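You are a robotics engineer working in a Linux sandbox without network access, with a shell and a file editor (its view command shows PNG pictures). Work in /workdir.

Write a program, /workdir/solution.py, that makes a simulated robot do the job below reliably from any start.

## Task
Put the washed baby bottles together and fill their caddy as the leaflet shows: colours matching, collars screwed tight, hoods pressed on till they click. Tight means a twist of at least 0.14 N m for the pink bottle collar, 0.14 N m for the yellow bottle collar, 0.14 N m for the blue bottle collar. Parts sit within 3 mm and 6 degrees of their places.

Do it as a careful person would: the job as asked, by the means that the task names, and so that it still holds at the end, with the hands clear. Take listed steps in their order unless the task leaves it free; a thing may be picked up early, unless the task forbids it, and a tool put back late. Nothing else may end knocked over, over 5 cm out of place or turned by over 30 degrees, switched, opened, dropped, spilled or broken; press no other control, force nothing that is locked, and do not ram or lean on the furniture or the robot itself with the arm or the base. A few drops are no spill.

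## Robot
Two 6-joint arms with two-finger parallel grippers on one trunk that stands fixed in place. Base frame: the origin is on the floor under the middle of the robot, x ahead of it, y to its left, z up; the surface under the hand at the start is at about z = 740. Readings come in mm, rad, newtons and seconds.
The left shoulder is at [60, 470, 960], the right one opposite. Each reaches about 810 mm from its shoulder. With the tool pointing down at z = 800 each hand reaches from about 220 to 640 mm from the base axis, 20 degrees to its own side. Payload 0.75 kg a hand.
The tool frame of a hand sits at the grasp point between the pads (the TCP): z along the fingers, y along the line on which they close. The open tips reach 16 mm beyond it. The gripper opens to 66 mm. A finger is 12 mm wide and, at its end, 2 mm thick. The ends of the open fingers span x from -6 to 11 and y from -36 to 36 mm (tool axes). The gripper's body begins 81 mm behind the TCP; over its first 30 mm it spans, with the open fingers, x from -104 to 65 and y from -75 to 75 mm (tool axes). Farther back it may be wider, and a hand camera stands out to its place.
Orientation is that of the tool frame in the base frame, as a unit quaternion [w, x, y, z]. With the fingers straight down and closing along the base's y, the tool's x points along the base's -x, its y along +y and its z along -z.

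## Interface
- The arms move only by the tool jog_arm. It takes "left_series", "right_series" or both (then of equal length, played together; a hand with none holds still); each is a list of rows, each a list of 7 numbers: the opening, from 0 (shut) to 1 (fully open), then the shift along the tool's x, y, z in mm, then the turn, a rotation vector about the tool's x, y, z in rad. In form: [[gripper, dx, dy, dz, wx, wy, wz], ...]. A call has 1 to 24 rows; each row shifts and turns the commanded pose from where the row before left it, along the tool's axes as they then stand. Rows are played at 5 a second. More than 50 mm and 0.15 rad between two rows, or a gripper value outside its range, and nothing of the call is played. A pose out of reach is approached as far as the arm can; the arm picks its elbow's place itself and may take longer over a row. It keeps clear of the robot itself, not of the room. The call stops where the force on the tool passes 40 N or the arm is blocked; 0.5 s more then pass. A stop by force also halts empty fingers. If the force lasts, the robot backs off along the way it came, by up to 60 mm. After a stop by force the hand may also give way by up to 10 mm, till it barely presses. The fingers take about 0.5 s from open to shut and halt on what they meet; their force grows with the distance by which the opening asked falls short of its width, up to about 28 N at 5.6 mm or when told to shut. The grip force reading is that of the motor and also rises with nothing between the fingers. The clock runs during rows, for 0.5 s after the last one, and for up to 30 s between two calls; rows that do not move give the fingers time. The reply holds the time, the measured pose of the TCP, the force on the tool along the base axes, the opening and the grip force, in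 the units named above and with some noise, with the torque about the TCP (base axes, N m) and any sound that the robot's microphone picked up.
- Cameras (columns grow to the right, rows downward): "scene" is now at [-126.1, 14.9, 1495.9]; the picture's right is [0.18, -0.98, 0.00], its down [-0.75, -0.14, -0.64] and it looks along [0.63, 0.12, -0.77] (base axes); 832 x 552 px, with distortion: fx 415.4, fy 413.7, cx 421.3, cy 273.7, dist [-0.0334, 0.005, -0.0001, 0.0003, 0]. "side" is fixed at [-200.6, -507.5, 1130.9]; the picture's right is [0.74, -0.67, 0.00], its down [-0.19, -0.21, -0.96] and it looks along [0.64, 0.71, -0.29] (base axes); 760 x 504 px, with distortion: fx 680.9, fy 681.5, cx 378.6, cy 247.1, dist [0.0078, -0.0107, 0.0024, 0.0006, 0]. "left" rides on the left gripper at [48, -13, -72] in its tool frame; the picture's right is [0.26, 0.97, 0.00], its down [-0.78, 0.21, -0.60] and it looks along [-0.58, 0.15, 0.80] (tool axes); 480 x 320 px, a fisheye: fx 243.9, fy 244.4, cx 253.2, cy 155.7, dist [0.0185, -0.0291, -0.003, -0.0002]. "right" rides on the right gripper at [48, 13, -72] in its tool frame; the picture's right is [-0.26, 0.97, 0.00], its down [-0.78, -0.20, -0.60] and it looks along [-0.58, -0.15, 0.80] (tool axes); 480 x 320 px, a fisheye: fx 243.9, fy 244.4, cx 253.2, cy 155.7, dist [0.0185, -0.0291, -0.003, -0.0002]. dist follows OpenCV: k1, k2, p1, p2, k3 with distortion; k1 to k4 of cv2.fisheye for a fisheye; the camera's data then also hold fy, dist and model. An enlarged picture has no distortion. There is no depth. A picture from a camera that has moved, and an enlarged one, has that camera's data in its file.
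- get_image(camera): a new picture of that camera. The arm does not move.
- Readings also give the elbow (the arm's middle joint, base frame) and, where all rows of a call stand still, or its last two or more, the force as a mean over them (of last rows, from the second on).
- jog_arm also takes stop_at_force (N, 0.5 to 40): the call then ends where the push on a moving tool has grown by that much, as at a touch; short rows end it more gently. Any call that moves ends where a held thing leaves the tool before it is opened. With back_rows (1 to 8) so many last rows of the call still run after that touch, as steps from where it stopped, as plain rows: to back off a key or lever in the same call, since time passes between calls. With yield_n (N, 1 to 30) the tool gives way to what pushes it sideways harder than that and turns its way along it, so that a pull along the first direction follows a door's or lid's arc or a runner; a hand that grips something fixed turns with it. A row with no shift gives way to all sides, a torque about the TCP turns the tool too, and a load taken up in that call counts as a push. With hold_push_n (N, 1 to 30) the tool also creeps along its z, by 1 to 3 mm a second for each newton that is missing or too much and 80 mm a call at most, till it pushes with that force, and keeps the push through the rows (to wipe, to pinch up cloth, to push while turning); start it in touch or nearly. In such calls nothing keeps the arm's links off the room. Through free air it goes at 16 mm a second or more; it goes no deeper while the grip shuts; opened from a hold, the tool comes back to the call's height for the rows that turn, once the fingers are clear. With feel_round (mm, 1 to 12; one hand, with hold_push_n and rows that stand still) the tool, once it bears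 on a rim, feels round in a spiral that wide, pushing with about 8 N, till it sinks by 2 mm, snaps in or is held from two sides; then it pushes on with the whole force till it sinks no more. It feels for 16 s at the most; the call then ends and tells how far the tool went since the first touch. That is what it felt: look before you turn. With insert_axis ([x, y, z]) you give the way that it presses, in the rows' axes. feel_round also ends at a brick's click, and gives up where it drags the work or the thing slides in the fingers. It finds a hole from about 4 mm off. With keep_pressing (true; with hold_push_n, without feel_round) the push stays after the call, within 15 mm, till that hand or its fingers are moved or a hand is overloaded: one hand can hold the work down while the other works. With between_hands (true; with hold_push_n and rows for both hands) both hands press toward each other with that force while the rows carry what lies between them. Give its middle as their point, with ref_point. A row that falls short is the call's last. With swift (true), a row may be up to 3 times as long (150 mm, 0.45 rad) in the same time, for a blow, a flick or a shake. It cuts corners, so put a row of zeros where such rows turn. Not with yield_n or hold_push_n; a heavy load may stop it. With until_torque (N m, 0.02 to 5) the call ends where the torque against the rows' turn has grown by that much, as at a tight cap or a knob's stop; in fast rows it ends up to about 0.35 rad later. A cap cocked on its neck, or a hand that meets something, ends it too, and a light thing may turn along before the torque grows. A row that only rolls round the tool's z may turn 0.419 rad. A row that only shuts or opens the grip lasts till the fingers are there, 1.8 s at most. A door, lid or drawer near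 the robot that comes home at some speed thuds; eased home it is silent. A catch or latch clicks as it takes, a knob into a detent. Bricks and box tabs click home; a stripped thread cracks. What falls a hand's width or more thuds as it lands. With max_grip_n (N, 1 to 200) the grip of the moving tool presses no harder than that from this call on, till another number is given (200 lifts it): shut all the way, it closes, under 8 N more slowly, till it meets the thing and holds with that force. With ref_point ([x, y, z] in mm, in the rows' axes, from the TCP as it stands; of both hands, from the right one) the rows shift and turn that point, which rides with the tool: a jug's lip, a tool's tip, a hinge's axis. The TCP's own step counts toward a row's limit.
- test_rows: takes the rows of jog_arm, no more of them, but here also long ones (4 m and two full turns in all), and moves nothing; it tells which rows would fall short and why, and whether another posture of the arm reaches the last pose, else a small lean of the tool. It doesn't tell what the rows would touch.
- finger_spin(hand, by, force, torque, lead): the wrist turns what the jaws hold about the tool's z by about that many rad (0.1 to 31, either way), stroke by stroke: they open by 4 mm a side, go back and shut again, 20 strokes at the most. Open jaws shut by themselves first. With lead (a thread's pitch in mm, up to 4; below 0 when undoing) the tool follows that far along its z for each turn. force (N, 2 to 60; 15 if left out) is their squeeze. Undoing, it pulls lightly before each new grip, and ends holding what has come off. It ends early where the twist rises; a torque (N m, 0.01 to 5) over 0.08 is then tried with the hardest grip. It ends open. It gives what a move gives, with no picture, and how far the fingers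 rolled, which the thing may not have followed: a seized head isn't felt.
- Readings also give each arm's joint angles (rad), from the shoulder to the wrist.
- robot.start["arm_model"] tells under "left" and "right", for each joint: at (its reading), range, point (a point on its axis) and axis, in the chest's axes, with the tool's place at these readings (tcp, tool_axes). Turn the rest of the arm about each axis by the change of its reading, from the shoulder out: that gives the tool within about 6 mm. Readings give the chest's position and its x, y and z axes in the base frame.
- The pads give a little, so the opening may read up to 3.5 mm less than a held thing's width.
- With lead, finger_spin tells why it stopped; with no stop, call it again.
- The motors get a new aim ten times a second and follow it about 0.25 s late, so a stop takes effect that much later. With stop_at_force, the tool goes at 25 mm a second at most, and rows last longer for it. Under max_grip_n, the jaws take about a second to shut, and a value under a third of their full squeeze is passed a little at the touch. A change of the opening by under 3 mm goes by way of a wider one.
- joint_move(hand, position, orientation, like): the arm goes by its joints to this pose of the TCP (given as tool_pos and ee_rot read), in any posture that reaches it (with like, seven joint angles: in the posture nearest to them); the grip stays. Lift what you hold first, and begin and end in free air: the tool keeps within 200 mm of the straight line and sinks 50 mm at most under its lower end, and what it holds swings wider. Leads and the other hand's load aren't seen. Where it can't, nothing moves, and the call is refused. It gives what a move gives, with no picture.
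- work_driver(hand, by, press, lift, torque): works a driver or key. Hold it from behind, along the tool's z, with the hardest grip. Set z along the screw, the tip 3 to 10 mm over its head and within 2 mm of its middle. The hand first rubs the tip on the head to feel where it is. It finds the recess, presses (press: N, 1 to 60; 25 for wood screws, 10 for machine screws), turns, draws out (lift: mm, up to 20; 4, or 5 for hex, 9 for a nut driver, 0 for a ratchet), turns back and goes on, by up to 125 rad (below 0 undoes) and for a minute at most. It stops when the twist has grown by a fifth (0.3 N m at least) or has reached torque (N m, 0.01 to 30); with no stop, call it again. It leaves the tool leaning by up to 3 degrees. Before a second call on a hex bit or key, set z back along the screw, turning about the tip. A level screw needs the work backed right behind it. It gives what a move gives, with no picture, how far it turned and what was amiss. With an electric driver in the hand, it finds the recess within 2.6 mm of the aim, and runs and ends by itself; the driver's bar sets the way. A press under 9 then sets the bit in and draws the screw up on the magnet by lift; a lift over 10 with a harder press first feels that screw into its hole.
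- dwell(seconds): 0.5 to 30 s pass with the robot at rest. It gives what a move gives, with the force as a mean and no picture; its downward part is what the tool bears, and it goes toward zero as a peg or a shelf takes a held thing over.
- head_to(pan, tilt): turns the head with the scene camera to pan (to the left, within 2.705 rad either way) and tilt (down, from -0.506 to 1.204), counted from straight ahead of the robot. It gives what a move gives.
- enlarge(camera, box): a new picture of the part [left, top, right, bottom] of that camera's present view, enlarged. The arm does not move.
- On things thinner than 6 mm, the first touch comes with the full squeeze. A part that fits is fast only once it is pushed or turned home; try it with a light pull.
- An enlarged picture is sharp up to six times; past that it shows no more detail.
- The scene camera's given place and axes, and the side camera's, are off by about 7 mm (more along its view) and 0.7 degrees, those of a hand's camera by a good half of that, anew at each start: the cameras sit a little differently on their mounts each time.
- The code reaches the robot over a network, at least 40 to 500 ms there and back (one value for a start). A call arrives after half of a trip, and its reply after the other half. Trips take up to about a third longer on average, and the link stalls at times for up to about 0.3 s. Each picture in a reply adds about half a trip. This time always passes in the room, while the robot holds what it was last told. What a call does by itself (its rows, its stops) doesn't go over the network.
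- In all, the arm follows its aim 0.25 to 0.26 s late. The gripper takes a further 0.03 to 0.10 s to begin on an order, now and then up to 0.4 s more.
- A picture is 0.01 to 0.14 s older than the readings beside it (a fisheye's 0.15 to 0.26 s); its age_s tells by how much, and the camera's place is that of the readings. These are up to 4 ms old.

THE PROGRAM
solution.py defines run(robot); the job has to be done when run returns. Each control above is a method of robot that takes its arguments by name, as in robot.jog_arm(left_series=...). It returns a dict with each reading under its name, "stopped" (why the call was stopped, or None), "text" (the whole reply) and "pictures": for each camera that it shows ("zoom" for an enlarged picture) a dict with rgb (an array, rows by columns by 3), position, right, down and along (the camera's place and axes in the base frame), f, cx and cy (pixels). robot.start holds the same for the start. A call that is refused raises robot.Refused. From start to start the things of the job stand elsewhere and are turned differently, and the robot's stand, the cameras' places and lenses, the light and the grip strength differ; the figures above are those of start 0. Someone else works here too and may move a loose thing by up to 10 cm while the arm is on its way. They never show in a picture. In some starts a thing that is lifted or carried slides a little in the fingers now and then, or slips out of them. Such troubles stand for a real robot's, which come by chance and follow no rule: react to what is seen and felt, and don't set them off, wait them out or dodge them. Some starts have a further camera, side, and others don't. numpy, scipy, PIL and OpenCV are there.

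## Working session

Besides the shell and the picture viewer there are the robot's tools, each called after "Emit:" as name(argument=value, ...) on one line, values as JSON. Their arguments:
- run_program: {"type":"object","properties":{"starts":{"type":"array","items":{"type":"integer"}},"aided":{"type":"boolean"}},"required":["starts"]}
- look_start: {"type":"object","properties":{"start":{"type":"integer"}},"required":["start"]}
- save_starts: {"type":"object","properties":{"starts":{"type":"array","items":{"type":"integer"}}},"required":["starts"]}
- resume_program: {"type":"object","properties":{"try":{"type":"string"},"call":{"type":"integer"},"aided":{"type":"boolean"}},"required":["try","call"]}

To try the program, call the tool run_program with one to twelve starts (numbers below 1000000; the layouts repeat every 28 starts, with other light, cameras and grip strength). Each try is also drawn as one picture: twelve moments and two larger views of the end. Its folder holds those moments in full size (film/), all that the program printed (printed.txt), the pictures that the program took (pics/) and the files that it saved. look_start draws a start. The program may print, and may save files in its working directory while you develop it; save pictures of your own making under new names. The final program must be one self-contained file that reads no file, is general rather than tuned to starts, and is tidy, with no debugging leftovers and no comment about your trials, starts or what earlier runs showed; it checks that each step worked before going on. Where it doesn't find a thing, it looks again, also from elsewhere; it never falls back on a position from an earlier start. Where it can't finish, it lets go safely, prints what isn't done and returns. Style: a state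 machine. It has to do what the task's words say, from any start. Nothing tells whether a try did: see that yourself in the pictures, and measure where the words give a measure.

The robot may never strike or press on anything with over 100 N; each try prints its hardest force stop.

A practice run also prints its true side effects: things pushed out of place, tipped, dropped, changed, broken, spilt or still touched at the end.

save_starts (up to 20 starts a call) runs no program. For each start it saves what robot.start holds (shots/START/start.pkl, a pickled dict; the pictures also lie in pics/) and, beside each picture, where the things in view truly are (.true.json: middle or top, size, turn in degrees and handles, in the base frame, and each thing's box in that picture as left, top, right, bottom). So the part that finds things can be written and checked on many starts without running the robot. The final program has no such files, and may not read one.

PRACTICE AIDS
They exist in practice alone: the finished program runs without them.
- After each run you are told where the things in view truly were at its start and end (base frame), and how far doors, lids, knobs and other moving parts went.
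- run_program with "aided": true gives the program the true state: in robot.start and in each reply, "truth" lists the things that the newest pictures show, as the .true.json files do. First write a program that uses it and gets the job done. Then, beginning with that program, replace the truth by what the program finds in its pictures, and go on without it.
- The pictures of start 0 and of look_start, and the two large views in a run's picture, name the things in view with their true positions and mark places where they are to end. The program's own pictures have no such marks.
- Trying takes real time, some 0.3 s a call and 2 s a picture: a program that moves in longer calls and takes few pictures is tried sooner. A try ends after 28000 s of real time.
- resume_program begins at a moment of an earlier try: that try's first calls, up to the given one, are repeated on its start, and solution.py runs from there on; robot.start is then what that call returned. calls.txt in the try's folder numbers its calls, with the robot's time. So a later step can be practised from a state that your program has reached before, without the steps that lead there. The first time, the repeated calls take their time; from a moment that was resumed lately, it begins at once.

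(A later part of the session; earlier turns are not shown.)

Emit:
run_program(starts=[100,101,102,103,104,105,106,107,108,109,110,111])

```text
start 100: the program ran to its end; ended at 1165 s after 684 calls; force stops 0; side effects: none; picture: runs/021_start100/film.png
truly, at the start (base frame, mm): pink baby bottle middle [469.0, 469.0, 800.0], turned 79.0 degrees; bottle teat middle [361.0, 272.0, 760.0], turned 114.0 degrees; yellow baby bottle middle [552.0, 453.0, 800.0], turned 149.0 degrees; bottle teat middle [356.0, 171.0, 760.0], turned 103.0 degrees; blue baby bottle middle [385.0, 484.0, 800.0], turned -141.0 degrees; bottle teat middle [314.0, 103.0, 760.0], turned 105.0 degrees; teat brush middle [541.0, 392.0, 805.0], turned 79.0 degrees; pink bottle collar middle [516.0, -38.0, 751.0], turned 73.0 degrees; pink bottle hood middle [468.0, -123.0, 762.0], turned 87.0 degrees; yellow bottle collar middle [353.0, 13.0, 751.0], turned 98.0 degrees; yellow bottle hood middle [545.0, -135.0, 762.0], turned 78.0 degrees; blue bottle collar middle [433.0, -44.0, 751.0], turned 89.0 degrees; blue bottle hood middle [370.0, -138.0, 762.0], turned 95.0 degrees; bottle drying board middle [465.0, 449.0, 765.0], turned -101.0 degrees; baby bottle caddy middle [495.0, 175.0, 760.0], turned -90.0 degrees; juicer lid middle [350.0, -355.0, 782.0], turned 90.0 degrees
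truly, at the end (base frame, mm): pink baby bottle middle [495.0, 280.0, 801.0], turned 7.0 degrees; bottle teat middle [494.0, 109.0, 870.0], turned 79.0 degrees; yellow baby bottle middle [494.0, 195.0, 801.0], turned -19.0 degrees; bottle teat middle [495.0, 195.0, 870.0], turned 71.0 degrees; blue baby bottle middle [495.0, 109.0, 801.0], turned -106.0 degrees; bottle teat middle [496.0, 281.0, 870.0], turned 68.0 degrees; teat brush middle [496.0, 49.0, 806.0], turned 124.0 degrees; pink bottle collar middle [495.0, 280.0, 854.0], turned 135.0 degrees; pink bottle hood middle [495.0, 280.0, 880.0], turned 138.0 degrees; yellow bottle collar middle [494.0, 195.0, 854.0], turned 170.0 degrees; yellow bottle hood middle [494.0, 195.0, 880.0], turned 122.0 degrees; blue bottle collar middle [495.0, 109.0, 854.0], turned 162.0 degrees; blue bottle hood middle [495.0, 109.0, 880.0], turned 129.0 degrees; juicer lid middle [350.0, -355.0, 782.0], turned 90.0 degrees; juicer motor middle [470.0, -525.0, 802.0], turned -90.0 degrees; bottle drying board middle [465.0, 449.0, 765.0], turned -101.0 degrees
All is done.

start 101: the program ran to its end; ended at 1201 s after 698 calls; force stops 0; side effects: none; picture: runs/021_start101/film.png
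truly, at the start (base frame, mm): pink baby bottle middle [435.0, 450.0, 800.0], turned 101.0 degrees; bottle teat middle [301.0, 224.0, 760.0], turned 77.0 degrees; yellow baby bottle middle [518.0, 466.0, 800.0], turned 171.0 degrees; bottle teat middle [374.0, 238.0, 760.0], turned 68.0 degrees; blue baby bottle middle [351.0, 433.0, 800.0], turned -119.0 degrees; bottle teat middle [383.0, 53.0, 760.0], turned 60.0 degrees; teat brush middle [530.0, 405.0, 805.0], turned 101.0 degrees; pink bottle collar middle [588.0, 23.0, 751.0], turned 104.0 degrees; pink bottle hood middle [448.0, -137.0, 762.0], turned 116.0 degrees; yellow bottle collar middle [337.0, -38.0, 751.0], turned 67.0 degrees; yellow bottle hood middle [572.0, -163.0, 762.0], turned 78.0 degrees; blue bottle collar middle [512.0, -57.0, 751.0], turned 107.0 degrees; blue bottle hood middle [368.0, -158.0, 762.0], turned 97.0 degrees; bottle drying board middle [439.0, 430.0, 765.0], turned -79.0 degrees; baby bottle caddy middle [495.0, 175.0, 760.0], turned -90.0 degrees; juicer lid middle [350.0, -355.0, 782.0], turned 90.0 degrees
truly, at the end (base frame, mm): pink baby bottle middle [496.0, 281.0, 801.0], turned 10.0 degrees; bottle teat middle [495.0, 281.0, 870.0], turned 53.0 degrees; yellow baby bottle middle [495.0, 195.0, 801.0], turned -167.0 degrees; bottle teat middle [495.0, 195.0, 870.0], turned -26.0 degrees; blue baby bottle middle [494.0, 111.0, 801.0], turned 142.0 degrees; bottle teat middle [495.0, 111.0, 870.0], turned -33.0 degrees; teat brush middle [496.0, 49.0, 806.0], turned 125.0 degrees; pink bottle collar middle [496.0, 281.0, 854.0], turned -168.0 degrees; pink bottle hood middle [496.0, 281.0, 880.0], turned 163.0 degrees; yellow bottle collar middle [495.0,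 195.0, 854.0], turned 74.0 degrees; yellow bottle hood middle [495.0, 195.0, 880.0], turned 122.0 degrees; blue bottle collar middle [494.0, 111.0, 854.0], turned 115.0 degrees; blue bottle hood middle [494.0, 111.0, 880.0], turned 135.0 degrees; juicer lid middle [350.0, -355.0, 782.0], turned 90.0 degrees; bottle drying board middle [438.0, 430.0, 765.0], turned -79.0 degrees; juicer motor middle [470.0, -525.0, 802.0], turned -90.0 degrees
PLACE: the pink collar has shifted
All is done.

start 102: the program ran to its end; ended at 1111 s after 652 calls; force stops 0; side effects: none; picture: runs/021_start102/film.png
truly, at the start (base frame, mm): pink baby bottle middle [407.0, 496.0, 800.0], turned 68.0 degrees; bottle teat middle [387.0, 299.0, 760.0], turned 120.0 degrees; yellow baby bottle middle [486.0, 464.0, 800.0], turned 138.0 degrees; bottle teat middle [387.0, 231.0, 760.0], turned 97.0 degrees; blue baby bottle middle [328.0, 527.0, 800.0], turned -152.0 degrees; bottle teat middle [362.0, 164.0, 760.0], turned 120.0 degrees; teat brush middle [463.0, 407.0, 805.0], turned 68.0 degrees; pink bottle collar middle [531.0, -37.0, 751.0], turned 101.0 degrees; pink bottle hood middle [464.0, -145.0, 762.0], turned 63.0 degrees; yellow bottle collar middle [292.0, -31.0, 751.0], turned 112.0 degrees; yellow bottle hood middle [636.0, -13.0, 762.0], turned 90.0 degrees; blue bottle collar middle [390.0, 16.0, 751.0], turned 55.0 degrees; blue bottle hood middle [316.0, -111.0, 762.0], turned 75.0 degrees; bottle drying board middle [400.0, 477.0, 765.0], turned -112.0 degrees; baby bottle caddy middle [495.0, 175.0, 760.0], turned -90.0 degrees; juicer lid middle [350.0, -355.0, 782.0], turned 90.0 degrees
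truly, at the end (base frame, mm): pink baby bottle middle [496.0, 280.0, 801.0], turned 84.0 degrees; bottle teat middle [495.0, 195.0, 870.0], turned 116.0 degrees; yellow baby bottle middle [495.0, 195.0, 801.0], turned 10.0 degrees; bottle teat middle [493.0, 110.0, 870.0], turned 47.0 degrees; blue baby bottle middle [494.0, 110.0, 801.0], turned -119.0 degrees; bottle teat middle [495.0, 279.0, 870.0], turned 132.0 degrees; teat brush middle [495.0, 49.0, 806.0], turned 103.0 degrees; pink bottle collar middle [496.0, 280.0, 854.0], turned -135.0 degrees; pink bottle hood middle [496.0, 280.0, 880.0], turned 112.0 degrees; yellow bottle collar middle [495.0, 195.0, 854.0], turned -140.0 degrees; yellow bottle hood middle [495.0, 195.0, 880.0], turned 137.0 degrees; blue bottle collar middle [494.0, 110.0, 854.0], turned 99.0 degrees; blue bottle hood middle [494.0, 110.0, 880.0], turned 107.0 degrees; juicer lid middle [350.0, -355.0, 782.0], turned 90.0 degrees; bottle drying board middle [400.0, 477.0, 765.0], turned -112.0 degrees; juicer motor middle [470.0, -525.0, 802.0], turned -90.0 degrees
All is done.

start 103: the program ran to its end; ended at 1382 s after 734 calls; force stops 0; side effects: none; picture: runs/021_start103/film.png
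truly, at the start (base frame, mm): pink baby bottle middle [507.0, 431.0, 800.0], turned 92.0 degrees; bottle teat middle [314.0, 277.0, 760.0], turned 81.0 degrees; yellow baby bottle middle [592.0, 435.0, 800.0], turned 162.0 degrees; bottle teat middle [412.0, 282.0, 760.0], turned 71.0 degrees; blue baby bottle middle [422.0, 428.0, 800.0], turned -128.0 degrees; bottle teat middle [304.0, 190.0, 760.0], turned 116.0 degrees; teat brush middle [594.0, 373.0, 805.0], turned 92.0 degrees; pink bottle collar middle [645.0, -41.0, 751.0], turned 53.0 degrees; pink bottle hood middle [528.0, -61.0, 762.0], turned 83.0 degrees; yellow bottle collar middle [332.0, -5.0, 751.0], turned 80.0 degrees; yellow bottle hood middle [623.0, -156.0, 762.0], turned 66.0 degrees; blue bottle collar middle [434.0, -37.0, 751.0], turned 98.0 degrees; blue bottle hood middle [298.0, -74.0, 762.0], turned 99.0 degrees; baby bottle caddy middle [495.0, 175.0, 760.0], turned -90.0 degrees; bottle drying board middle [507.0, 411.0, 765.0], turned -88.0 degrees; juicer lid middle [350.0, -355.0, 782.0], turned 90.0 degrees
truly, at the end (base frame, mm): pink baby bottle middle [496.0, 280.0, 801.0], turned 37.0 degrees; bottle teat middle [495.0, 110.0, 870.0], turned -112.0 degrees; yellow baby bottle middle [495.0, 195.0, 801.0], turned -78.0 degrees; bottle teat middle [496.0, 195.0, 870.0], turned 35.0 degrees; blue baby bottle middle [495.0, 110.0, 801.0], turned 144.0 degrees; bottle teat middle [495.0, 280.0, 870.0], turned 119.0 degrees; teat brush middle [496.0, 49.0, 806.0], turned 177.0 degrees; pink bottle collar middle [496.0, 280.0, 854.0], turned -164.0 degrees; pink bottle hood middle [496.0, 280.0, 880.0], turned 127.0 degrees; yellow bottle collar middle [495.0, 195.0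, 854.0], turned 179.0 degrees; yellow bottle hood middle [495.0, 195.0, 880.0], turned 113.0 degrees; blue bottle collar middle [495.0, 110.0, 854.0], turned 93.0 degrees; blue bottle hood middle [495.0, 110.0, 880.0], turned 125.0 degrees; juicer lid middle [350.0, -355.0, 782.0], turned 90.0 degrees; juicer motor middle [470.0, -525.0, 802.0], turned -90.0 degrees; juicer auger middle [400.0, -655.0, 773.0], turned 107.0 degrees
PICK: the teat has shifted
PICK: the teat is not where it was
All is done.

start 104: the program ran to its end; ended at 1165 s after 723 calls; force stops 0; side effects: none; picture: runs/021_start104/film.png
truly, at the start (base frame, mm): pink baby bottle middle [403.0, 478.0, 800.0], turned 119.0 degrees; bottle teat middle [370.0, 289.0, 760.0], turned 66.0 degrees; yellow baby bottle middle [477.0, 519.0, 800.0], turned -171.0 degrees; bottle teat middle [413.0, 171.0, 760.0], turned 83.0 degrees; blue baby bottle middle [328.0, 437.0, 800.0], turned -101.0 degrees; bottle teat middle [351.0, 179.0, 760.0], turned 78.0 degrees; teat brush middle [507.0, 465.0, 805.0], turned 119.0 degrees; pink bottle collar middle [547.0, -29.0, 751.0], turned 108.0 degrees; pink bottle hood middle [463.0, -167.0, 762.0], turned 77.0 degrees; yellow bottle collar middle [312.0, 10.0, 751.0], turned 94.0 degrees; yellow bottle hood middle [558.0, -154.0, 762.0], turned 92.0 degrees; blue bottle collar middle [434.0, -59.0, 751.0], turned 123.0 degrees; blue bottle hood middle [355.0, -122.0, 762.0], turned 105.0 degrees; bottle drying board middle [412.0, 461.0, 765.0], turned -61.0 degrees; baby bottle caddy middle [495.0, 175.0, 760.0], turned -90.0 degrees; juicer lid middle [350.0, -355.0, 782.0], turned 90.0 degrees
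truly, at the end (base frame, mm): pink baby bottle middle [496.0, 279.0, 801.0], turned 4.0 degrees; bottle teat middle [497.0, 194.0, 870.0], turned -23.0 degrees; yellow baby bottle middle [496.0, 194.0, 801.0], turned -147.0 degrees; bottle teat middle [496.0, 110.0, 870.0], turned 58.0 degrees; blue baby bottle middle [495.0, 110.0, 801.0], turned -147.0 degrees; bottle teat middle [496.0, 279.0, 870.0], turned 60.0 degrees; teat brush middle [496.0, 50.0, 806.0], turned 126.0 degrees; pink bottle collar middle [496.0, 279.0, 854.0], turned -156.0 degrees; pink bottle hood middle [496.0, 279.0, 880.0], turned 129.0 degrees; yellow bottle collar middle [496.0, 194.0, 854.0], turned 104.0 degrees; yellow bottle hood middle [496.0, 194.0, 880.0], turned 136.0 degrees; blue bottle collar middle [495.0, 110.0, 854.0], turned -149.0 degrees; blue bottle hood middle [495.0, 110.0, 880.0], turned 133.0 degrees; juicer lid middle [350.0, -355.0, 782.0], turned 90.0 degrees; bottle drying board middle [412.0, 461.0, 765.0], turned -61.0 degrees; juicer motor middle [470.0, -525.0, 802.0], turned -90.0 degrees
All is done.

start 105: the program ran to its end; ended at 1089 s after 639 calls; force stops 0; side effects: none; picture: runs/021_start105/film.png
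truly, at the start (base frame, mm): pink baby bottle middle [525.0, 508.0, 800.0], turned 64.0 degrees; bottle teat middle [292.0, 212.0, 760.0], turned 71.0 degrees; yellow baby bottle middle [602.0, 471.0, 800.0], turned 134.0 degrees; bottle teat middle [402.0, 221.0, 760.0], turned 85.0 degrees; blue baby bottle middle [449.0, 545.0, 800.0], turned -156.0 degrees; bottle teat middle [387.0, 130.0, 760.0], turned 79.0 degrees; teat brush middle [575.0, 415.0, 805.0], turned 64.0 degrees; pink bottle collar middle [618.0, 65.0, 751.0], turned 96.0 degrees; pink bottle hood middle [434.0, -100.0, 762.0], turned 100.0 degrees; yellow bottle collar middle [306.0, -37.0, 751.0], turned 71.0 degrees; yellow bottle hood middle [618.0, -68.0, 762.0], turned 77.0 degrees; blue bottle collar middle [386.0, 42.0, 751.0], turned 82.0 degrees; blue bottle hood middle [348.0, -160.0, 762.0], turned 113.0 degrees; bottle drying board middle [517.0, 490.0, 765.0], turned -116.0 degrees; baby bottle caddy middle [495.0, 175.0, 760.0], turned -90.0 degrees; juicer lid middle [350.0, -355.0, 782.0], turned 90.0 degrees
truly, at the end (base frame, mm): pink baby bottle middle [495.0, 280.0, 801.0], turned 76.0 degrees; bottle teat middle [495.0, 280.0, 870.0], turned 69.0 degrees; yellow baby bottle middle [496.0, 196.0, 801.0], turned 0.0 degrees; bottle teat middle [494.0, 110.0, 870.0], turned 71.0 degrees; blue baby bottle middle [495.0, 110.0, 801.0], turned -83.0 degrees; bottle teat middle [496.0, 196.0, 870.0], turned 75.0 degrees; teat brush middle [496.0, 50.0, 806.0], turned 105.0 degrees; pink bottle collar middle [495.0, 280.0, 854.0], turned -179.0 degrees; pink bottle hood middle [495.0, 280.0, 880.0], turned 142.0 degrees; yellow bottle collar middle [496.0, 196.0, 854.0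], turned -178.0 degrees; yellow bottle hood middle [496.0, 196.0, 880.0], turned 111.0 degrees; blue bottle collar middle [495.0, 110.0, 854.0], turned 158.0 degrees; blue bottle hood middle [495.0, 110.0, 880.0], turned 152.0 degrees; juicer lid middle [350.0, -355.0, 782.0], turned 90.0 degrees; juicer motor middle [470.0, -525.0, 802.0], turned -90.0 degrees; juicer auger middle [400.0, -655.0, 773.0], turned 107.0 degrees
PLACE: the yellow collar has shifted
All is done.

start 106: the program ran to its end; ended at 1263 s after 746 calls; force stops 0; side effects: none; picture: runs/021_start106/film.png
truly, at the start (base frame, mm): pink baby bottle middle [442.0, 479.0, 800.0], turned 96.0 degrees; bottle teat middle [373.0, 298.0, 760.0], turned 120.0 degrees; yellow baby bottle middle [527.0, 488.0, 800.0], turned 166.0 degrees; bottle teat middle [406.0, 173.0, 760.0], turned 111.0 degrees; blue baby bottle middle [357.0, 471.0, 800.0], turned -124.0 degrees; bottle teat middle [347.0, 62.0, 760.0], turned 97.0 degrees; teat brush middle [533.0, 426.0, 805.0], turned 96.0 degrees; pink bottle collar middle [595.0, -22.0, 751.0], turned 77.0 degrees; pink bottle hood middle [443.0, -148.0, 762.0], turned 75.0 degrees; yellow bottle collar middle [317.0, -21.0, 751.0], turned 92.0 degrees; yellow bottle hood middle [526.0, -136.0, 762.0], turned 101.0 degrees; blue bottle collar middle [386.0, -64.0, 751.0], turned 75.0 degrees; blue bottle hood middle [367.0, -138.0, 762.0], turned 100.0 degrees; baby bottle caddy middle [495.0, 175.0, 760.0], turned -90.0 degrees; bottle drying board middle [444.0, 459.0, 765.0], turned -84.0 degrees; juicer lid middle [350.0, -355.0, 782.0], turned 90.0 degrees
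truly, at the end (base frame, mm): pink baby bottle middle [494.0, 280.0, 801.0], turned 36.0 degrees; bottle teat middle [492.0, 110.0, 870.0], turned 33.0 degrees; yellow baby bottle middle [493.0, 195.0, 801.0], turned -78.0 degrees; bottle teat middle [493.0, 195.0, 870.0], turned 75.0 degrees; blue baby bottle middle [493.0, 110.0, 801.0], turned -171.0 degrees; bottle teat middle [493.0, 280.0, 870.0], turned 103.0 degrees; teat brush middle [494.0, 50.0, 806.0], turned 117.0 degrees; pink bottle collar middle [494.0, 280.0, 854.0], turned -159.0 degrees; pink bottle hood middle [494.0, 280.0, 880.0], turned 126.0 degrees; yellow bottle collar middle [493.0, 195.0, 854.0], turned -177.0 degrees; yellow bottle hood middle [493.0, 195.0, 880.0], turned 146.0 degrees; blue bottle collar middle [493.0, 110.0, 854.0], turned 110.0 degrees; blue bottle hood middle [493.0, 110.0, 880.0], turned 131.0 degrees; juicer lid middle [350.0, -355.0, 782.0], turned 90.0 degrees; juicer motor middle [470.0, -525.0, 802.0], turned -90.0 degrees; bottle drying board middle [443.0, 460.0, 765.0], turned -84.0 degrees
PLACE: the yellow bottle has shifted
PICK: the teat is not where it was
All is done.

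start 107: the program ran to its end; ended at 1156 s after 703 calls; force stops 0; side effects: none; picture: runs/021_start107/film.png
truly, at the start (base frame, mm): pink baby bottle middle [442.0, 481.0, 800.0], turned 100.0 degrees; bottle teat middle [383.0, 273.0, 760.0], turned 95.0 degrees; yellow baby bottle middle [525.0, 495.0, 800.0], turned 170.0 degrees; bottle teat middle [361.0, 184.0, 760.0], turned 123.0 degrees; blue baby bottle middle [358.0, 466.0, 800.0], turned -120.0 degrees; bottle teat middle [404.0, 111.0, 760.0], turned 87.0 degrees; teat brush middle [536.0, 434.0, 805.0], turned 100.0 degrees; pink bottle collar middle [566.0, -24.0, 751.0], turned 123.0 degrees; pink bottle hood middle [397.0, -38.0, 762.0], turned 101.0 degrees; yellow bottle collar middle [303.0, 44.0, 751.0], turned 78.0 degrees; yellow bottle hood middle [680.0, -83.0, 762.0], turned 117.0 degrees; blue bottle collar middle [478.0, -23.0, 751.0], turned 100.0 degrees; blue bottle hood middle [356.0, -123.0, 762.0], turned 74.0 degrees; baby bottle caddy middle [495.0, 175.0, 760.0], turned -90.0 degrees; bottle drying board middle [445.0, 461.0, 765.0], turned -80.0 degrees; juicer lid middle [350.0, -355.0, 782.0], turned 90.0 degrees
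truly, at the end (base frame, mm): pink baby bottle middle [495.0, 280.0, 801.0], turned 5.0 degrees; bottle teat middle [494.0, 195.0, 870.0], turned -7.0 degrees; yellow baby bottle middle [495.0, 195.0, 801.0], turned -79.0 degrees; bottle teat middle [495.0, 280.0, 870.0], turned 88.0 degrees; blue baby bottle middle [494.0, 110.0, 801.0], turned -129.0 degrees; bottle teat middle [494.0, 111.0, 870.0], turned 67.0 degrees; teat brush middle [495.0, 50.0, 806.0], turned 122.0 degrees; pink bottle collar middle [495.0, 280.0, 854.0], turned -150.0 degrees; pink bottle hood middle [495.0, 280.0, 880.0], turned 146.0 degrees; yellow bottle collar middle [495.0, 195.0, 854.0], turned 167.0 degrees; yellow bottle hood middle [495.0, 195.0, 880.0], turned 146.0 degrees; blue bottle collar middle [494.0, 110.0, 854.0], turned -171.0 degrees; blue bottle hood middle [494.0, 110.0, 880.0], turned 116.0 degrees; juicer lid middle [350.0, -355.0, 782.0], turned 90.0 degrees; bottle drying board middle [444.0, 461.0, 765.0], turned -80.0 degrees; juicer motor middle [470.0, -525.0, 802.0], turned -90.0 degrees
PICK: the blue hood is not where it was
All is done.

start 108: the program ran to its end; ended at 1163 s after 744 calls; force stops 0; side effects: none; picture: runs/021_start108/film.png
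truly, at the start (base frame, mm): pink baby bottle middle [420.0, 488.0, 800.0], turned 102.0 degrees; bottle teat middle [345.0, 310.0, 760.0], turned 93.0 degrees; yellow baby bottle middle [503.0, 506.0, 800.0], turned 172.0 degrees; bottle teat middle [359.0, 190.0, 760.0], turned 67.0 degrees; blue baby bottle middle [336.0, 471.0, 800.0], turned -118.0 degrees; bottle teat middle [332.0, 122.0, 760.0], turned 101.0 degrees; teat brush middle [516.0, 445.0, 805.0], turned 102.0 degrees; pink bottle collar middle [554.0, -55.0, 751.0], turned 93.0 degrees; pink bottle hood middle [446.0, -165.0, 762.0], turned 93.0 degrees; yellow bottle collar middle [342.0, -60.0, 751.0], turned 76.0 degrees; yellow bottle hood middle [623.0, -138.0, 762.0], turned 111.0 degrees; blue bottle collar middle [459.0, -17.0, 751.0], turned 65.0 degrees; blue bottle hood middle [364.0, -153.0, 762.0], turned 65.0 degrees; baby bottle caddy middle [495.0, 175.0, 760.0], turned -90.0 degrees; bottle drying board middle [424.0, 469.0, 765.0], turned -78.0 degrees; juicer lid middle [350.0, -355.0, 782.0], turned 90.0 degrees
truly, at the end (base frame, mm): pink baby bottle middle [494.0, 281.0, 801.0], turned -61.0 degrees; bottle teat middle [494.0, 196.0, 870.0], turned 59.0 degrees; yellow baby bottle middle [494.0, 196.0, 801.0], turned -79.0 degrees; bottle teat middle [493.0, 110.0, 870.0], turned -24.0 degrees; blue baby bottle middle [492.0, 110.0, 801.0], turned 164.0 degrees; bottle teat middle [494.0, 280.0, 870.0], turned 8.0 degrees; teat brush middle [493.0, 50.0, 806.0], turned 123.0 degrees; pink bottle collar middle [494.0, 281.0, 854.0], turned 111.0 degrees; pink bottle hood middle [494.0, 281.0, 880.0], turned 149.0 degrees; yellow bottle collar middle [494.0, 196.0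, 854.0], turned -161.0 degrees; yellow bottle hood middle [494.0, 196.0, 880.0], turned 157.0 degrees; blue bottle collar middle [492.0, 110.0, 854.0], turned 82.0 degrees; blue bottle hood middle [492.0, 110.0, 880.0], turned 104.0 degrees; juicer lid middle [350.0, -355.0, 782.0], turned 90.0 degrees; bottle drying board middle [423.0, 468.0, 765.0], turned -79.0 degrees; juicer motor middle [470.0, -525.0, 802.0], turned -90.0 degrees
PICK: the yellow collar has shifted
PICK: the yellow collar is not where it was
All is done.

start 109: the program ran to its end; ended at 1124 s after 688 calls; force stops 0; side effects: none; picture: runs/021_start109/film.png
truly, at the start (base frame, mm): pink baby bottle middle [470.0, 450.0, 800.0], turned 79.0 degrees; bottle teat middle [336.0, 258.0, 760.0], turned 77.0 degrees; yellow baby bottle middle [554.0, 434.0, 800.0], turned 149.0 degrees; bottle teat middle [410.0, 276.0, 760.0], turned 87.0 degrees; blue baby bottle middle [387.0, 465.0, 800.0], turned -141.0 degrees; bottle teat middle [327.0, 168.0, 760.0], turned 81.0 degrees; teat brush middle [542.0, 373.0, 805.0], turned 79.0 degrees; pink bottle collar middle [587.0, -26.0, 751.0], turned 100.0 degrees; pink bottle hood middle [480.0, -177.0, 762.0], turned 82.0 degrees; yellow bottle collar middle [350.0, -7.0, 751.0], turned 95.0 degrees; yellow bottle hood middle [613.0, -167.0, 762.0], turned 70.0 degrees; blue bottle collar middle [511.0, -33.0, 751.0], turned 98.0 degrees; blue bottle hood middle [392.0, -154.0, 762.0], turned 69.0 degrees; baby bottle caddy middle [495.0, 175.0, 760.0], turned -90.0 degrees; bottle drying board middle [467.0, 430.0, 765.0], turned -101.0 degrees; juicer lid middle [350.0, -355.0, 782.0], turned 90.0 degrees
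truly, at the end (base frame, mm): pink baby bottle middle [494.0, 280.0, 801.0], turned 37.0 degrees; bottle teat middle [494.0, 195.0, 870.0], turned 41.0 degrees; yellow baby bottle middle [495.0, 195.0, 801.0], turned -11.0 degrees; bottle teat middle [495.0, 111.0, 870.0], turned -44.0 degrees; blue baby bottle middle [495.0, 111.0, 801.0], turned -131.0 degrees; bottle teat middle [494.0, 279.0, 870.0], turned 67.0 degrees; teat brush middle [497.0, 49.0, 806.0], turned 127.0 degrees; pink bottle collar middle [494.0, 280.0, 854.0], turned -161.0 degrees; pink bottle hood middle [494.0, 280.0, 880.0], turned 136.0 degrees; yellow bottle collar middle [495.0, 195.0, 854.0], turned 169.0 degrees; yellow bottle hood middle [495.0, 195.0, 880.0], turned 118.0 degrees; blue bottle collar middle [495.0, 111.0, 854.0], turned 164.0 degrees; blue bottle hood middle [495.0, 111.0, 880.0], turned 106.0 degrees; juicer lid middle [350.0, -355.0, 782.0], turned 90.0 degrees; juicer motor middle [470.0, -525.0, 802.0], turned -90.0 degrees; bottle drying board middle [466.0, 430.0, 765.0], turned -101.0 degrees
All is done.

start 110: the program ran to its end; ended at 1223 s after 660 calls; force stops 0; side effects: none; picture: runs/021_start110/film.png
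truly, at the start (base frame, mm): pink baby bottle middle [393.0, 496.0, 800.0], turned 107.0 degrees; bottle teat middle [280.0, 202.0, 760.0], turned 108.0 degrees; yellow baby bottle middle [474.0, 521.0, 800.0], turned 177.0 degrees; bottle teat middle [404.0, 174.0, 760.0], turned 72.0 degrees; blue baby bottle middle [312.0, 471.0, 800.0], turned -113.0 degrees; bottle teat middle [362.0, 57.0, 760.0], turned 80.0 degrees; teat brush middle [493.0, 462.0, 805.0], turned 107.0 degrees; pink bottle collar middle [520.0, -58.0, 751.0], turned 72.0 degrees; pink bottle hood middle [438.0, -121.0, 762.0], turned 108.0 degrees; yellow bottle collar middle [291.0, 50.0, 751.0], turned 84.0 degrees; yellow bottle hood middle [553.0, -134.0, 762.0], turned 64.0 degrees; blue bottle collar middle [391.0, -8.0, 751.0], turned 77.0 degrees; blue bottle hood middle [450.0, -205.0, 762.0], turned 94.0 degrees; bottle drying board middle [399.0, 477.0, 765.0], turned -73.0 degrees; baby bottle caddy middle [495.0, 175.0, 760.0], turned -90.0 degrees; baby bottle leaflet middle [739.0, 227.0, 873.0], turned -85.0 degrees
truly, at the end (base frame, mm): pink baby bottle middle [495.0, 281.0, 801.0], turned 44.0 degrees; bottle teat middle [496.0, 280.0, 870.0], turned 126.0 degrees; yellow baby bottle middle [495.0, 196.0, 801.0], turned -64.0 degrees; bottle teat middle [495.0, 111.0, 870.0], turned 43.0 degrees; blue baby bottle middle [495.0, 111.0, 801.0], turned 142.0 degrees; bottle teat middle [496.0, 196.0, 870.0], turned 89.0 degrees; teat brush middle [496.0, 49.0, 806.0], turned 124.0 degrees; pink bottle collar middle [495.0, 281.0, 854.0], turned 170.0 degrees; pink bottle hood middle [495.0, 281.0, 880.0], turned 144.0 degrees; yellow bottle collar middle [495.0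, 196.0, 854.0], turned -164.0 degrees; yellow bottle hood middle [495.0, 196.0, 880.0], turned 109.0 degrees; blue bottle collar middle [495.0, 111.0, 854.0], turned 78.0 degrees; blue bottle hood middle [495.0, 111.0, 880.0], turned 126.0 degrees; juicer lid middle [350.0, -355.0, 782.0], turned 90.0 degrees; bottle drying board middle [399.0, 477.0, 765.0], turned -73.0 degrees; juicer motor middle [470.0, -525.0, 802.0], turned -90.0 degrees
PLACE: the blue collar has shifted
All is done.

start 111: the program ran to its end; ended at 1052 s after 649 calls; force stops 0; side effects: none; picture: runs/021_start111/film.png
truly, at the start (base frame, mm): pink baby bottle middle [437.0, 488.0, 800.0], turned 100.0 degrees; bottle teat middle [358.0, 334.0, 760.0], turned 88.0 degrees; yellow baby bottle middle [521.0, 503.0, 800.0], turned 170.0 degrees; bottle teat middle [371.0, 263.0, 760.0], turned 71.0 degrees; blue baby bottle middle [353.0, 474.0, 800.0], turned -120.0 degrees; bottle teat middle [368.0, 144.0, 760.0], turned 98.0 degrees; teat brush middle [531.0, 442.0, 805.0], turned 100.0 degrees; pink bottle collar middle [604.0, -59.0, 751.0], turned 94.0 degrees; pink bottle hood middle [512.0, -71.0, 762.0], turned 83.0 degrees; yellow bottle collar middle [315.0, -58.0, 751.0], turned 76.0 degrees; yellow bottle hood middle [449.0, -169.0, 762.0], turned 78.0 degrees; blue bottle collar middle [388.0, -2.0, 751.0], turned 82.0 degrees; blue bottle hood middle [346.0, -181.0, 762.0], turned 91.0 degrees; baby bottle caddy middle [495.0, 175.0, 760.0], turned -90.0 degrees; bottle drying board middle [440.0, 469.0, 765.0], turned -80.0 degrees; juicer lid middle [350.0, -355.0, 782.0], turned 90.0 degrees
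truly, at the end (base frame, mm): pink baby bottle middle [496.0, 281.0, 801.0], turned 36.0 degrees; bottle teat middle [496.0, 281.0, 870.0], turned 66.0 degrees; yellow baby bottle middle [495.0, 196.0, 801.0], turned -72.0 degrees; bottle teat middle [494.0, 110.0, 870.0], turned -14.0 degrees; blue baby bottle middle [493.0, 110.0, 801.0], turned -177.0 degrees; bottle teat middle [496.0, 196.0, 870.0], turned 88.0 degrees; teat brush middle [494.0, 50.0, 806.0], turned 119.0 degrees; pink bottle collar middle [496.0, 281.0, 854.0], turned -150.0 degrees; pink bottle hood middle [496.0, 281.0, 880.0], turned 141.0 degrees; yellow bottle collar middle [495.0, 196.0, 854.0], turned 173.0 degrees; yellow bottle hood middle [495.0, 196.0, 880.0], turned 119.0 degrees; blue bottle collar middle [493.0, 110.0, 854.0], turned 112.0 degrees; blue bottle hood middle [493.0, 110.0, 880.0], turned 130.0 degrees; juicer lid middle [350.0, -355.0, 782.0], turned 90.0 degrees; bottle drying board middle [440.0, 468.0, 765.0], turned -80.0 degrees; juicer motor middle [470.0, -525.0, 802.0], turned -90.0 degrees
PLACE: the teat has shifted
All is done.
```

```bash
cd /workdir; cp solution.py tmp/solution_021.py
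ls runs/021_start100; head -5 runs/021_start100/calls.txt | cut -c1-220; grep -n until_torque runs/021_start100/calls.txt | cut -c1-260 | head -14
```

```text
calls.txt
film
film.png
pics
printed.txt
solution.py
1 0.8 s joint_move
2 5.1 s jog_arm
3 6.0 s joint_move
4 7.8 s jog_arm
5 9.1 s head_to
```

View /workdir/runs/021_start103/film.png

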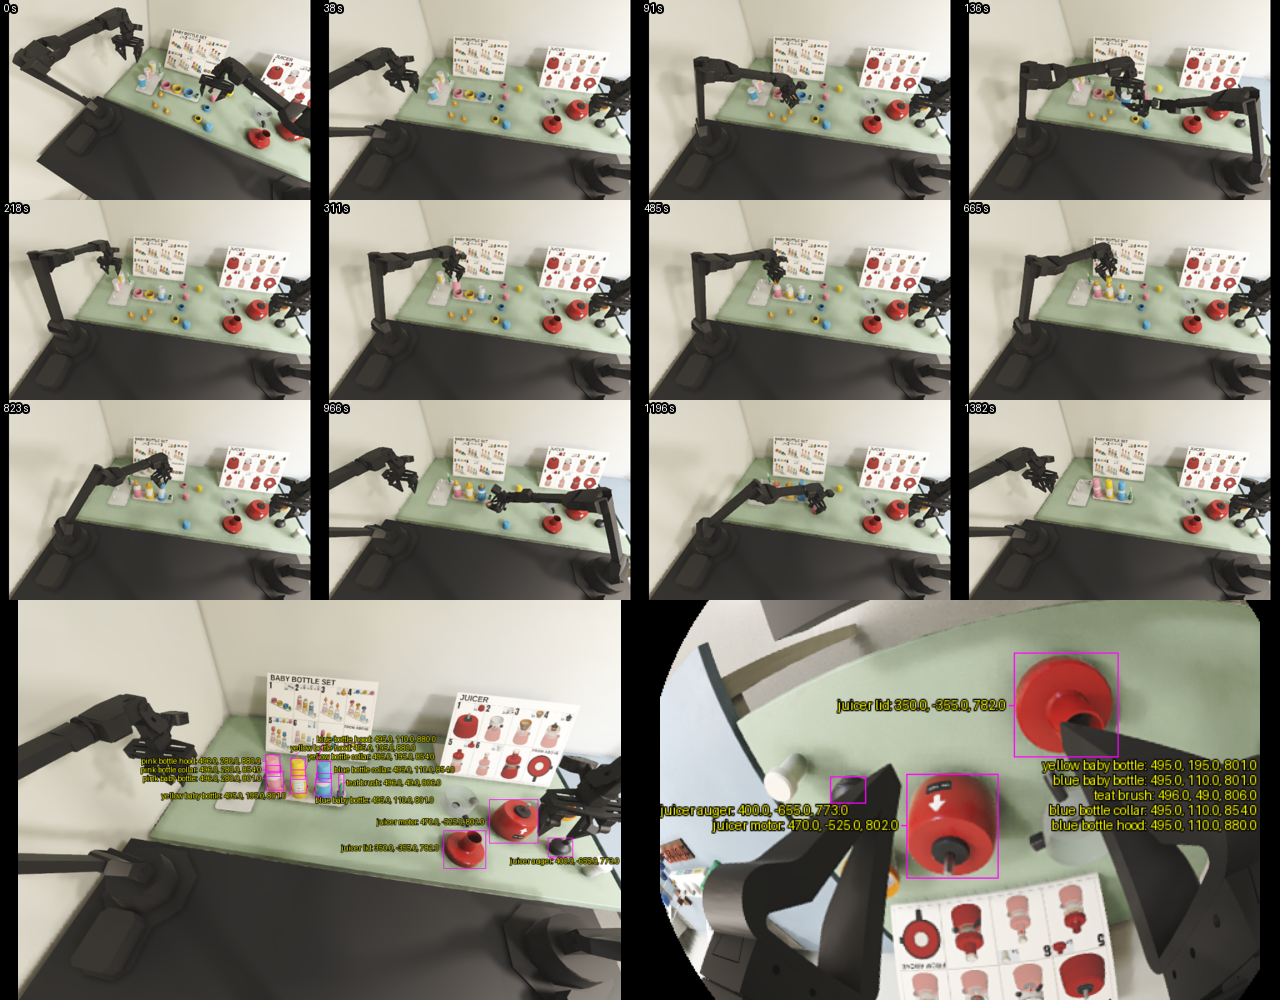

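```bash
cd /workdir && cmp solution.py tmp/solution_021.py && echo same && wc -l solution.py && ls runs | tail -20
```

```text
same
2046 solution.py
020_start36
020_start39
020_start41
020_start43
020_start45
020_start46
020_start47
020_start51
021_start100
021_start101
021_start102
021_start103
021_start104
021_start105
021_start106
021_start107
021_start108
021_start109
021_start110
021_start111
```

```bash
cd /workdir && grep -h 'turned twist' runs/020*/log.txt | head -40; ls runs/021_start103; cat runs/021_start103/printed.txt
```

```text
     turned twist 0.56 -0.07 [  1.9  -1.1 126.9] stopped in row 10 (left hand): the torque grew by the amount asked; the commanded pose is now the measured one
     turned twist 0.58 -0.02 [  2.3  -1.3 126.1] stopped in row 10 (left hand): the torque grew by the amount asked; the commanded pose is now the measured one
     turned twist 0.53 -0.04 [  2.9  -2.  128.3] stopped in row 10 (left hand): the torque grew by the amount asked; the commanded pose is now the measured one
     turned twist 0.7 -0.02 [  1.5  -2.6 128.7] stopped in row 12 (left hand): the torque grew by the amount asked; the commanded pose is now the measured one
     turned twist 0.67 -0.02 [  1.6  -0.7 126.5] stopped in row 12 (left hand): the torque grew by the amount asked; the commanded pose is now the measured one
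     turned twist -0.59 -0.1 [  2.7  -0.6 128.1] stopped in row 10 (left hand): the torque grew by the amount asked; the commanded pose is now the measured one
     turned twist 1.95 0.22 [  2.3  -1.9 127.2] None
     turned twist -2.57 -0.03 [  0.7  -4.4 127. ] stopped in row 4 (left hand): the torque grew by the amount asked; the commanded pose is now the measured one
     turned twist 1.07 -0.01 [  0.8  -1.8 126.3] stopped in row 16 (left hand): the torque grew by the amount asked; the commanded pose is now the measured one
     turned twist 0.81 -0.08 [  1.6  -0.9 128.3] stopped in row 13 (left hand): the torque grew by the amount asked; the commanded pose is now the measured one
     turned twist 0.89 -0.04 [  0.3  -0.4 127.3] stopped in row 14 (left hand): the torque grew by the amount asked; the commanded pose is now the measured one
     turned twist 1.36 -0.07 [  1.5   0.6 126.3] stopped in row 18 (left hand): the torque grew by the amount asked; the commanded pose is now the measured one
     turned twist 1.53 -0.07 [  0.5  -1.1 127.5] stopped in row 20 (left hand): the torque grew by the amount asked; the commanded pose is now the measured one
     turned twist 0.77 -0.12 [ -0.2  -1.5 127.4] stopped in row 12 (left hand): the torque grew by the amount asked; the commanded pose is now the measured one
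     turned twist 0.57 -0.1 [  1.9  -2.  127.1] stopped in row 10 (left hand): the torque grew by the amount asked; the commanded pose is now the measured one
     turned twist 0.91 -0.11 [  0.7  -2.  127.4] stopped in row 15 (left hand): the torque grew by the amount asked; the commanded pose is now the measured one
     turned twist 0.93 -0.09 [  0.8  -1.5 126.1] stopped in row 15 (left hand): the torque grew by the amount asked; the commanded pose is now the measured one
     turned twist 0.84 -0.09 [  3.5  -0.1 127.9] stopped in row 13 (left hand): the torque grew by the amount asked; the commanded pose is now the measured one
     turned twist 0.51 -0.05 [  1.9  -2.  126.2] stopped in row 10 (left hand): the torque grew by the amount asked; the commanded pose is now the measured one
     turned twist 1.16 -0.09 [ -0.3  -2.3 127.5] stopped in row 17 (left hand): the torque grew by the amount asked; the commanded pose is now the measured one
     turned twist -1.28 -0.07 [  1.6  -1.2 127.6] stopped in row 17 (left hand): the torque grew by the amount asked; the commanded pose is now the measured one
     turned twist 1.17 -0.09 [  1.5   0.7 127. ] stopped in row 16 (left hand): the torque grew by the amount asked; the commanded pose is now the measured one
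     turned twist 0.87 -0.12 [  0.7  -2.6 127.3] stopped in row 14 (left hand): the torque grew by the amount asked; the commanded pose is now the measured one
     turned twist 0.71 -0.08 [  0.3  -1.9 127.4] stopped in row 12 (left hand): the torque grew by the amount asked; the commanded pose is now the measured one
     turned twist 1.4 -0.08 [ -0.2  -2.1 127.3] stopped in row 19 (left hand): the torque grew by the amount asked; the commanded pose is now the measured one
     turned twist 0.5 -0.05 [  0.8  -1.9 126.3] stopped in row 10 (left hand): the torque grew by the amount asked; the commanded pose is now the measured one
     turned twist 1.18 -0.09 [  1.4   0.7 127.6] stopped in row 17 (left hand): the torque grew by the amount asked; the commanded pose is now the measured one
     turned twist 2.02 -0.02 [  1.7  -0.9 128.3] stopped in row 24 (left hand): the torque grew by the amount asked; the commanded pose is now the measured one
     turned twist 0.99 -0.06 [  1.   -0.2 127.1] stopped in row 15 (left hand): the torque grew by the amount asked; the commanded pose is now the measured one
     turned twist 1.36 -0.06 [  0.4  -1.  126.8] stopped in row 18 (left hand): the torque grew by the amount asked; the commanded pose is now the measured one
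     turned twist 0.88 0.01 [  1.4  -1.7 126.2] stopped in row 14 (left hand): the torque grew by the amount asked; the commanded pose is now the measured one
     turned twist 1.19 -0.01 [ -0.1  -0.8 126.7] stopped in row 17 (left hand): the torque grew by the amount asked; the commanded pose is now the measured one
calls.txt
film
film.png
pics
printed.txt
solution.py
PICK: the teat has shifted
PICK: the teat is not where it was
All is done.
```

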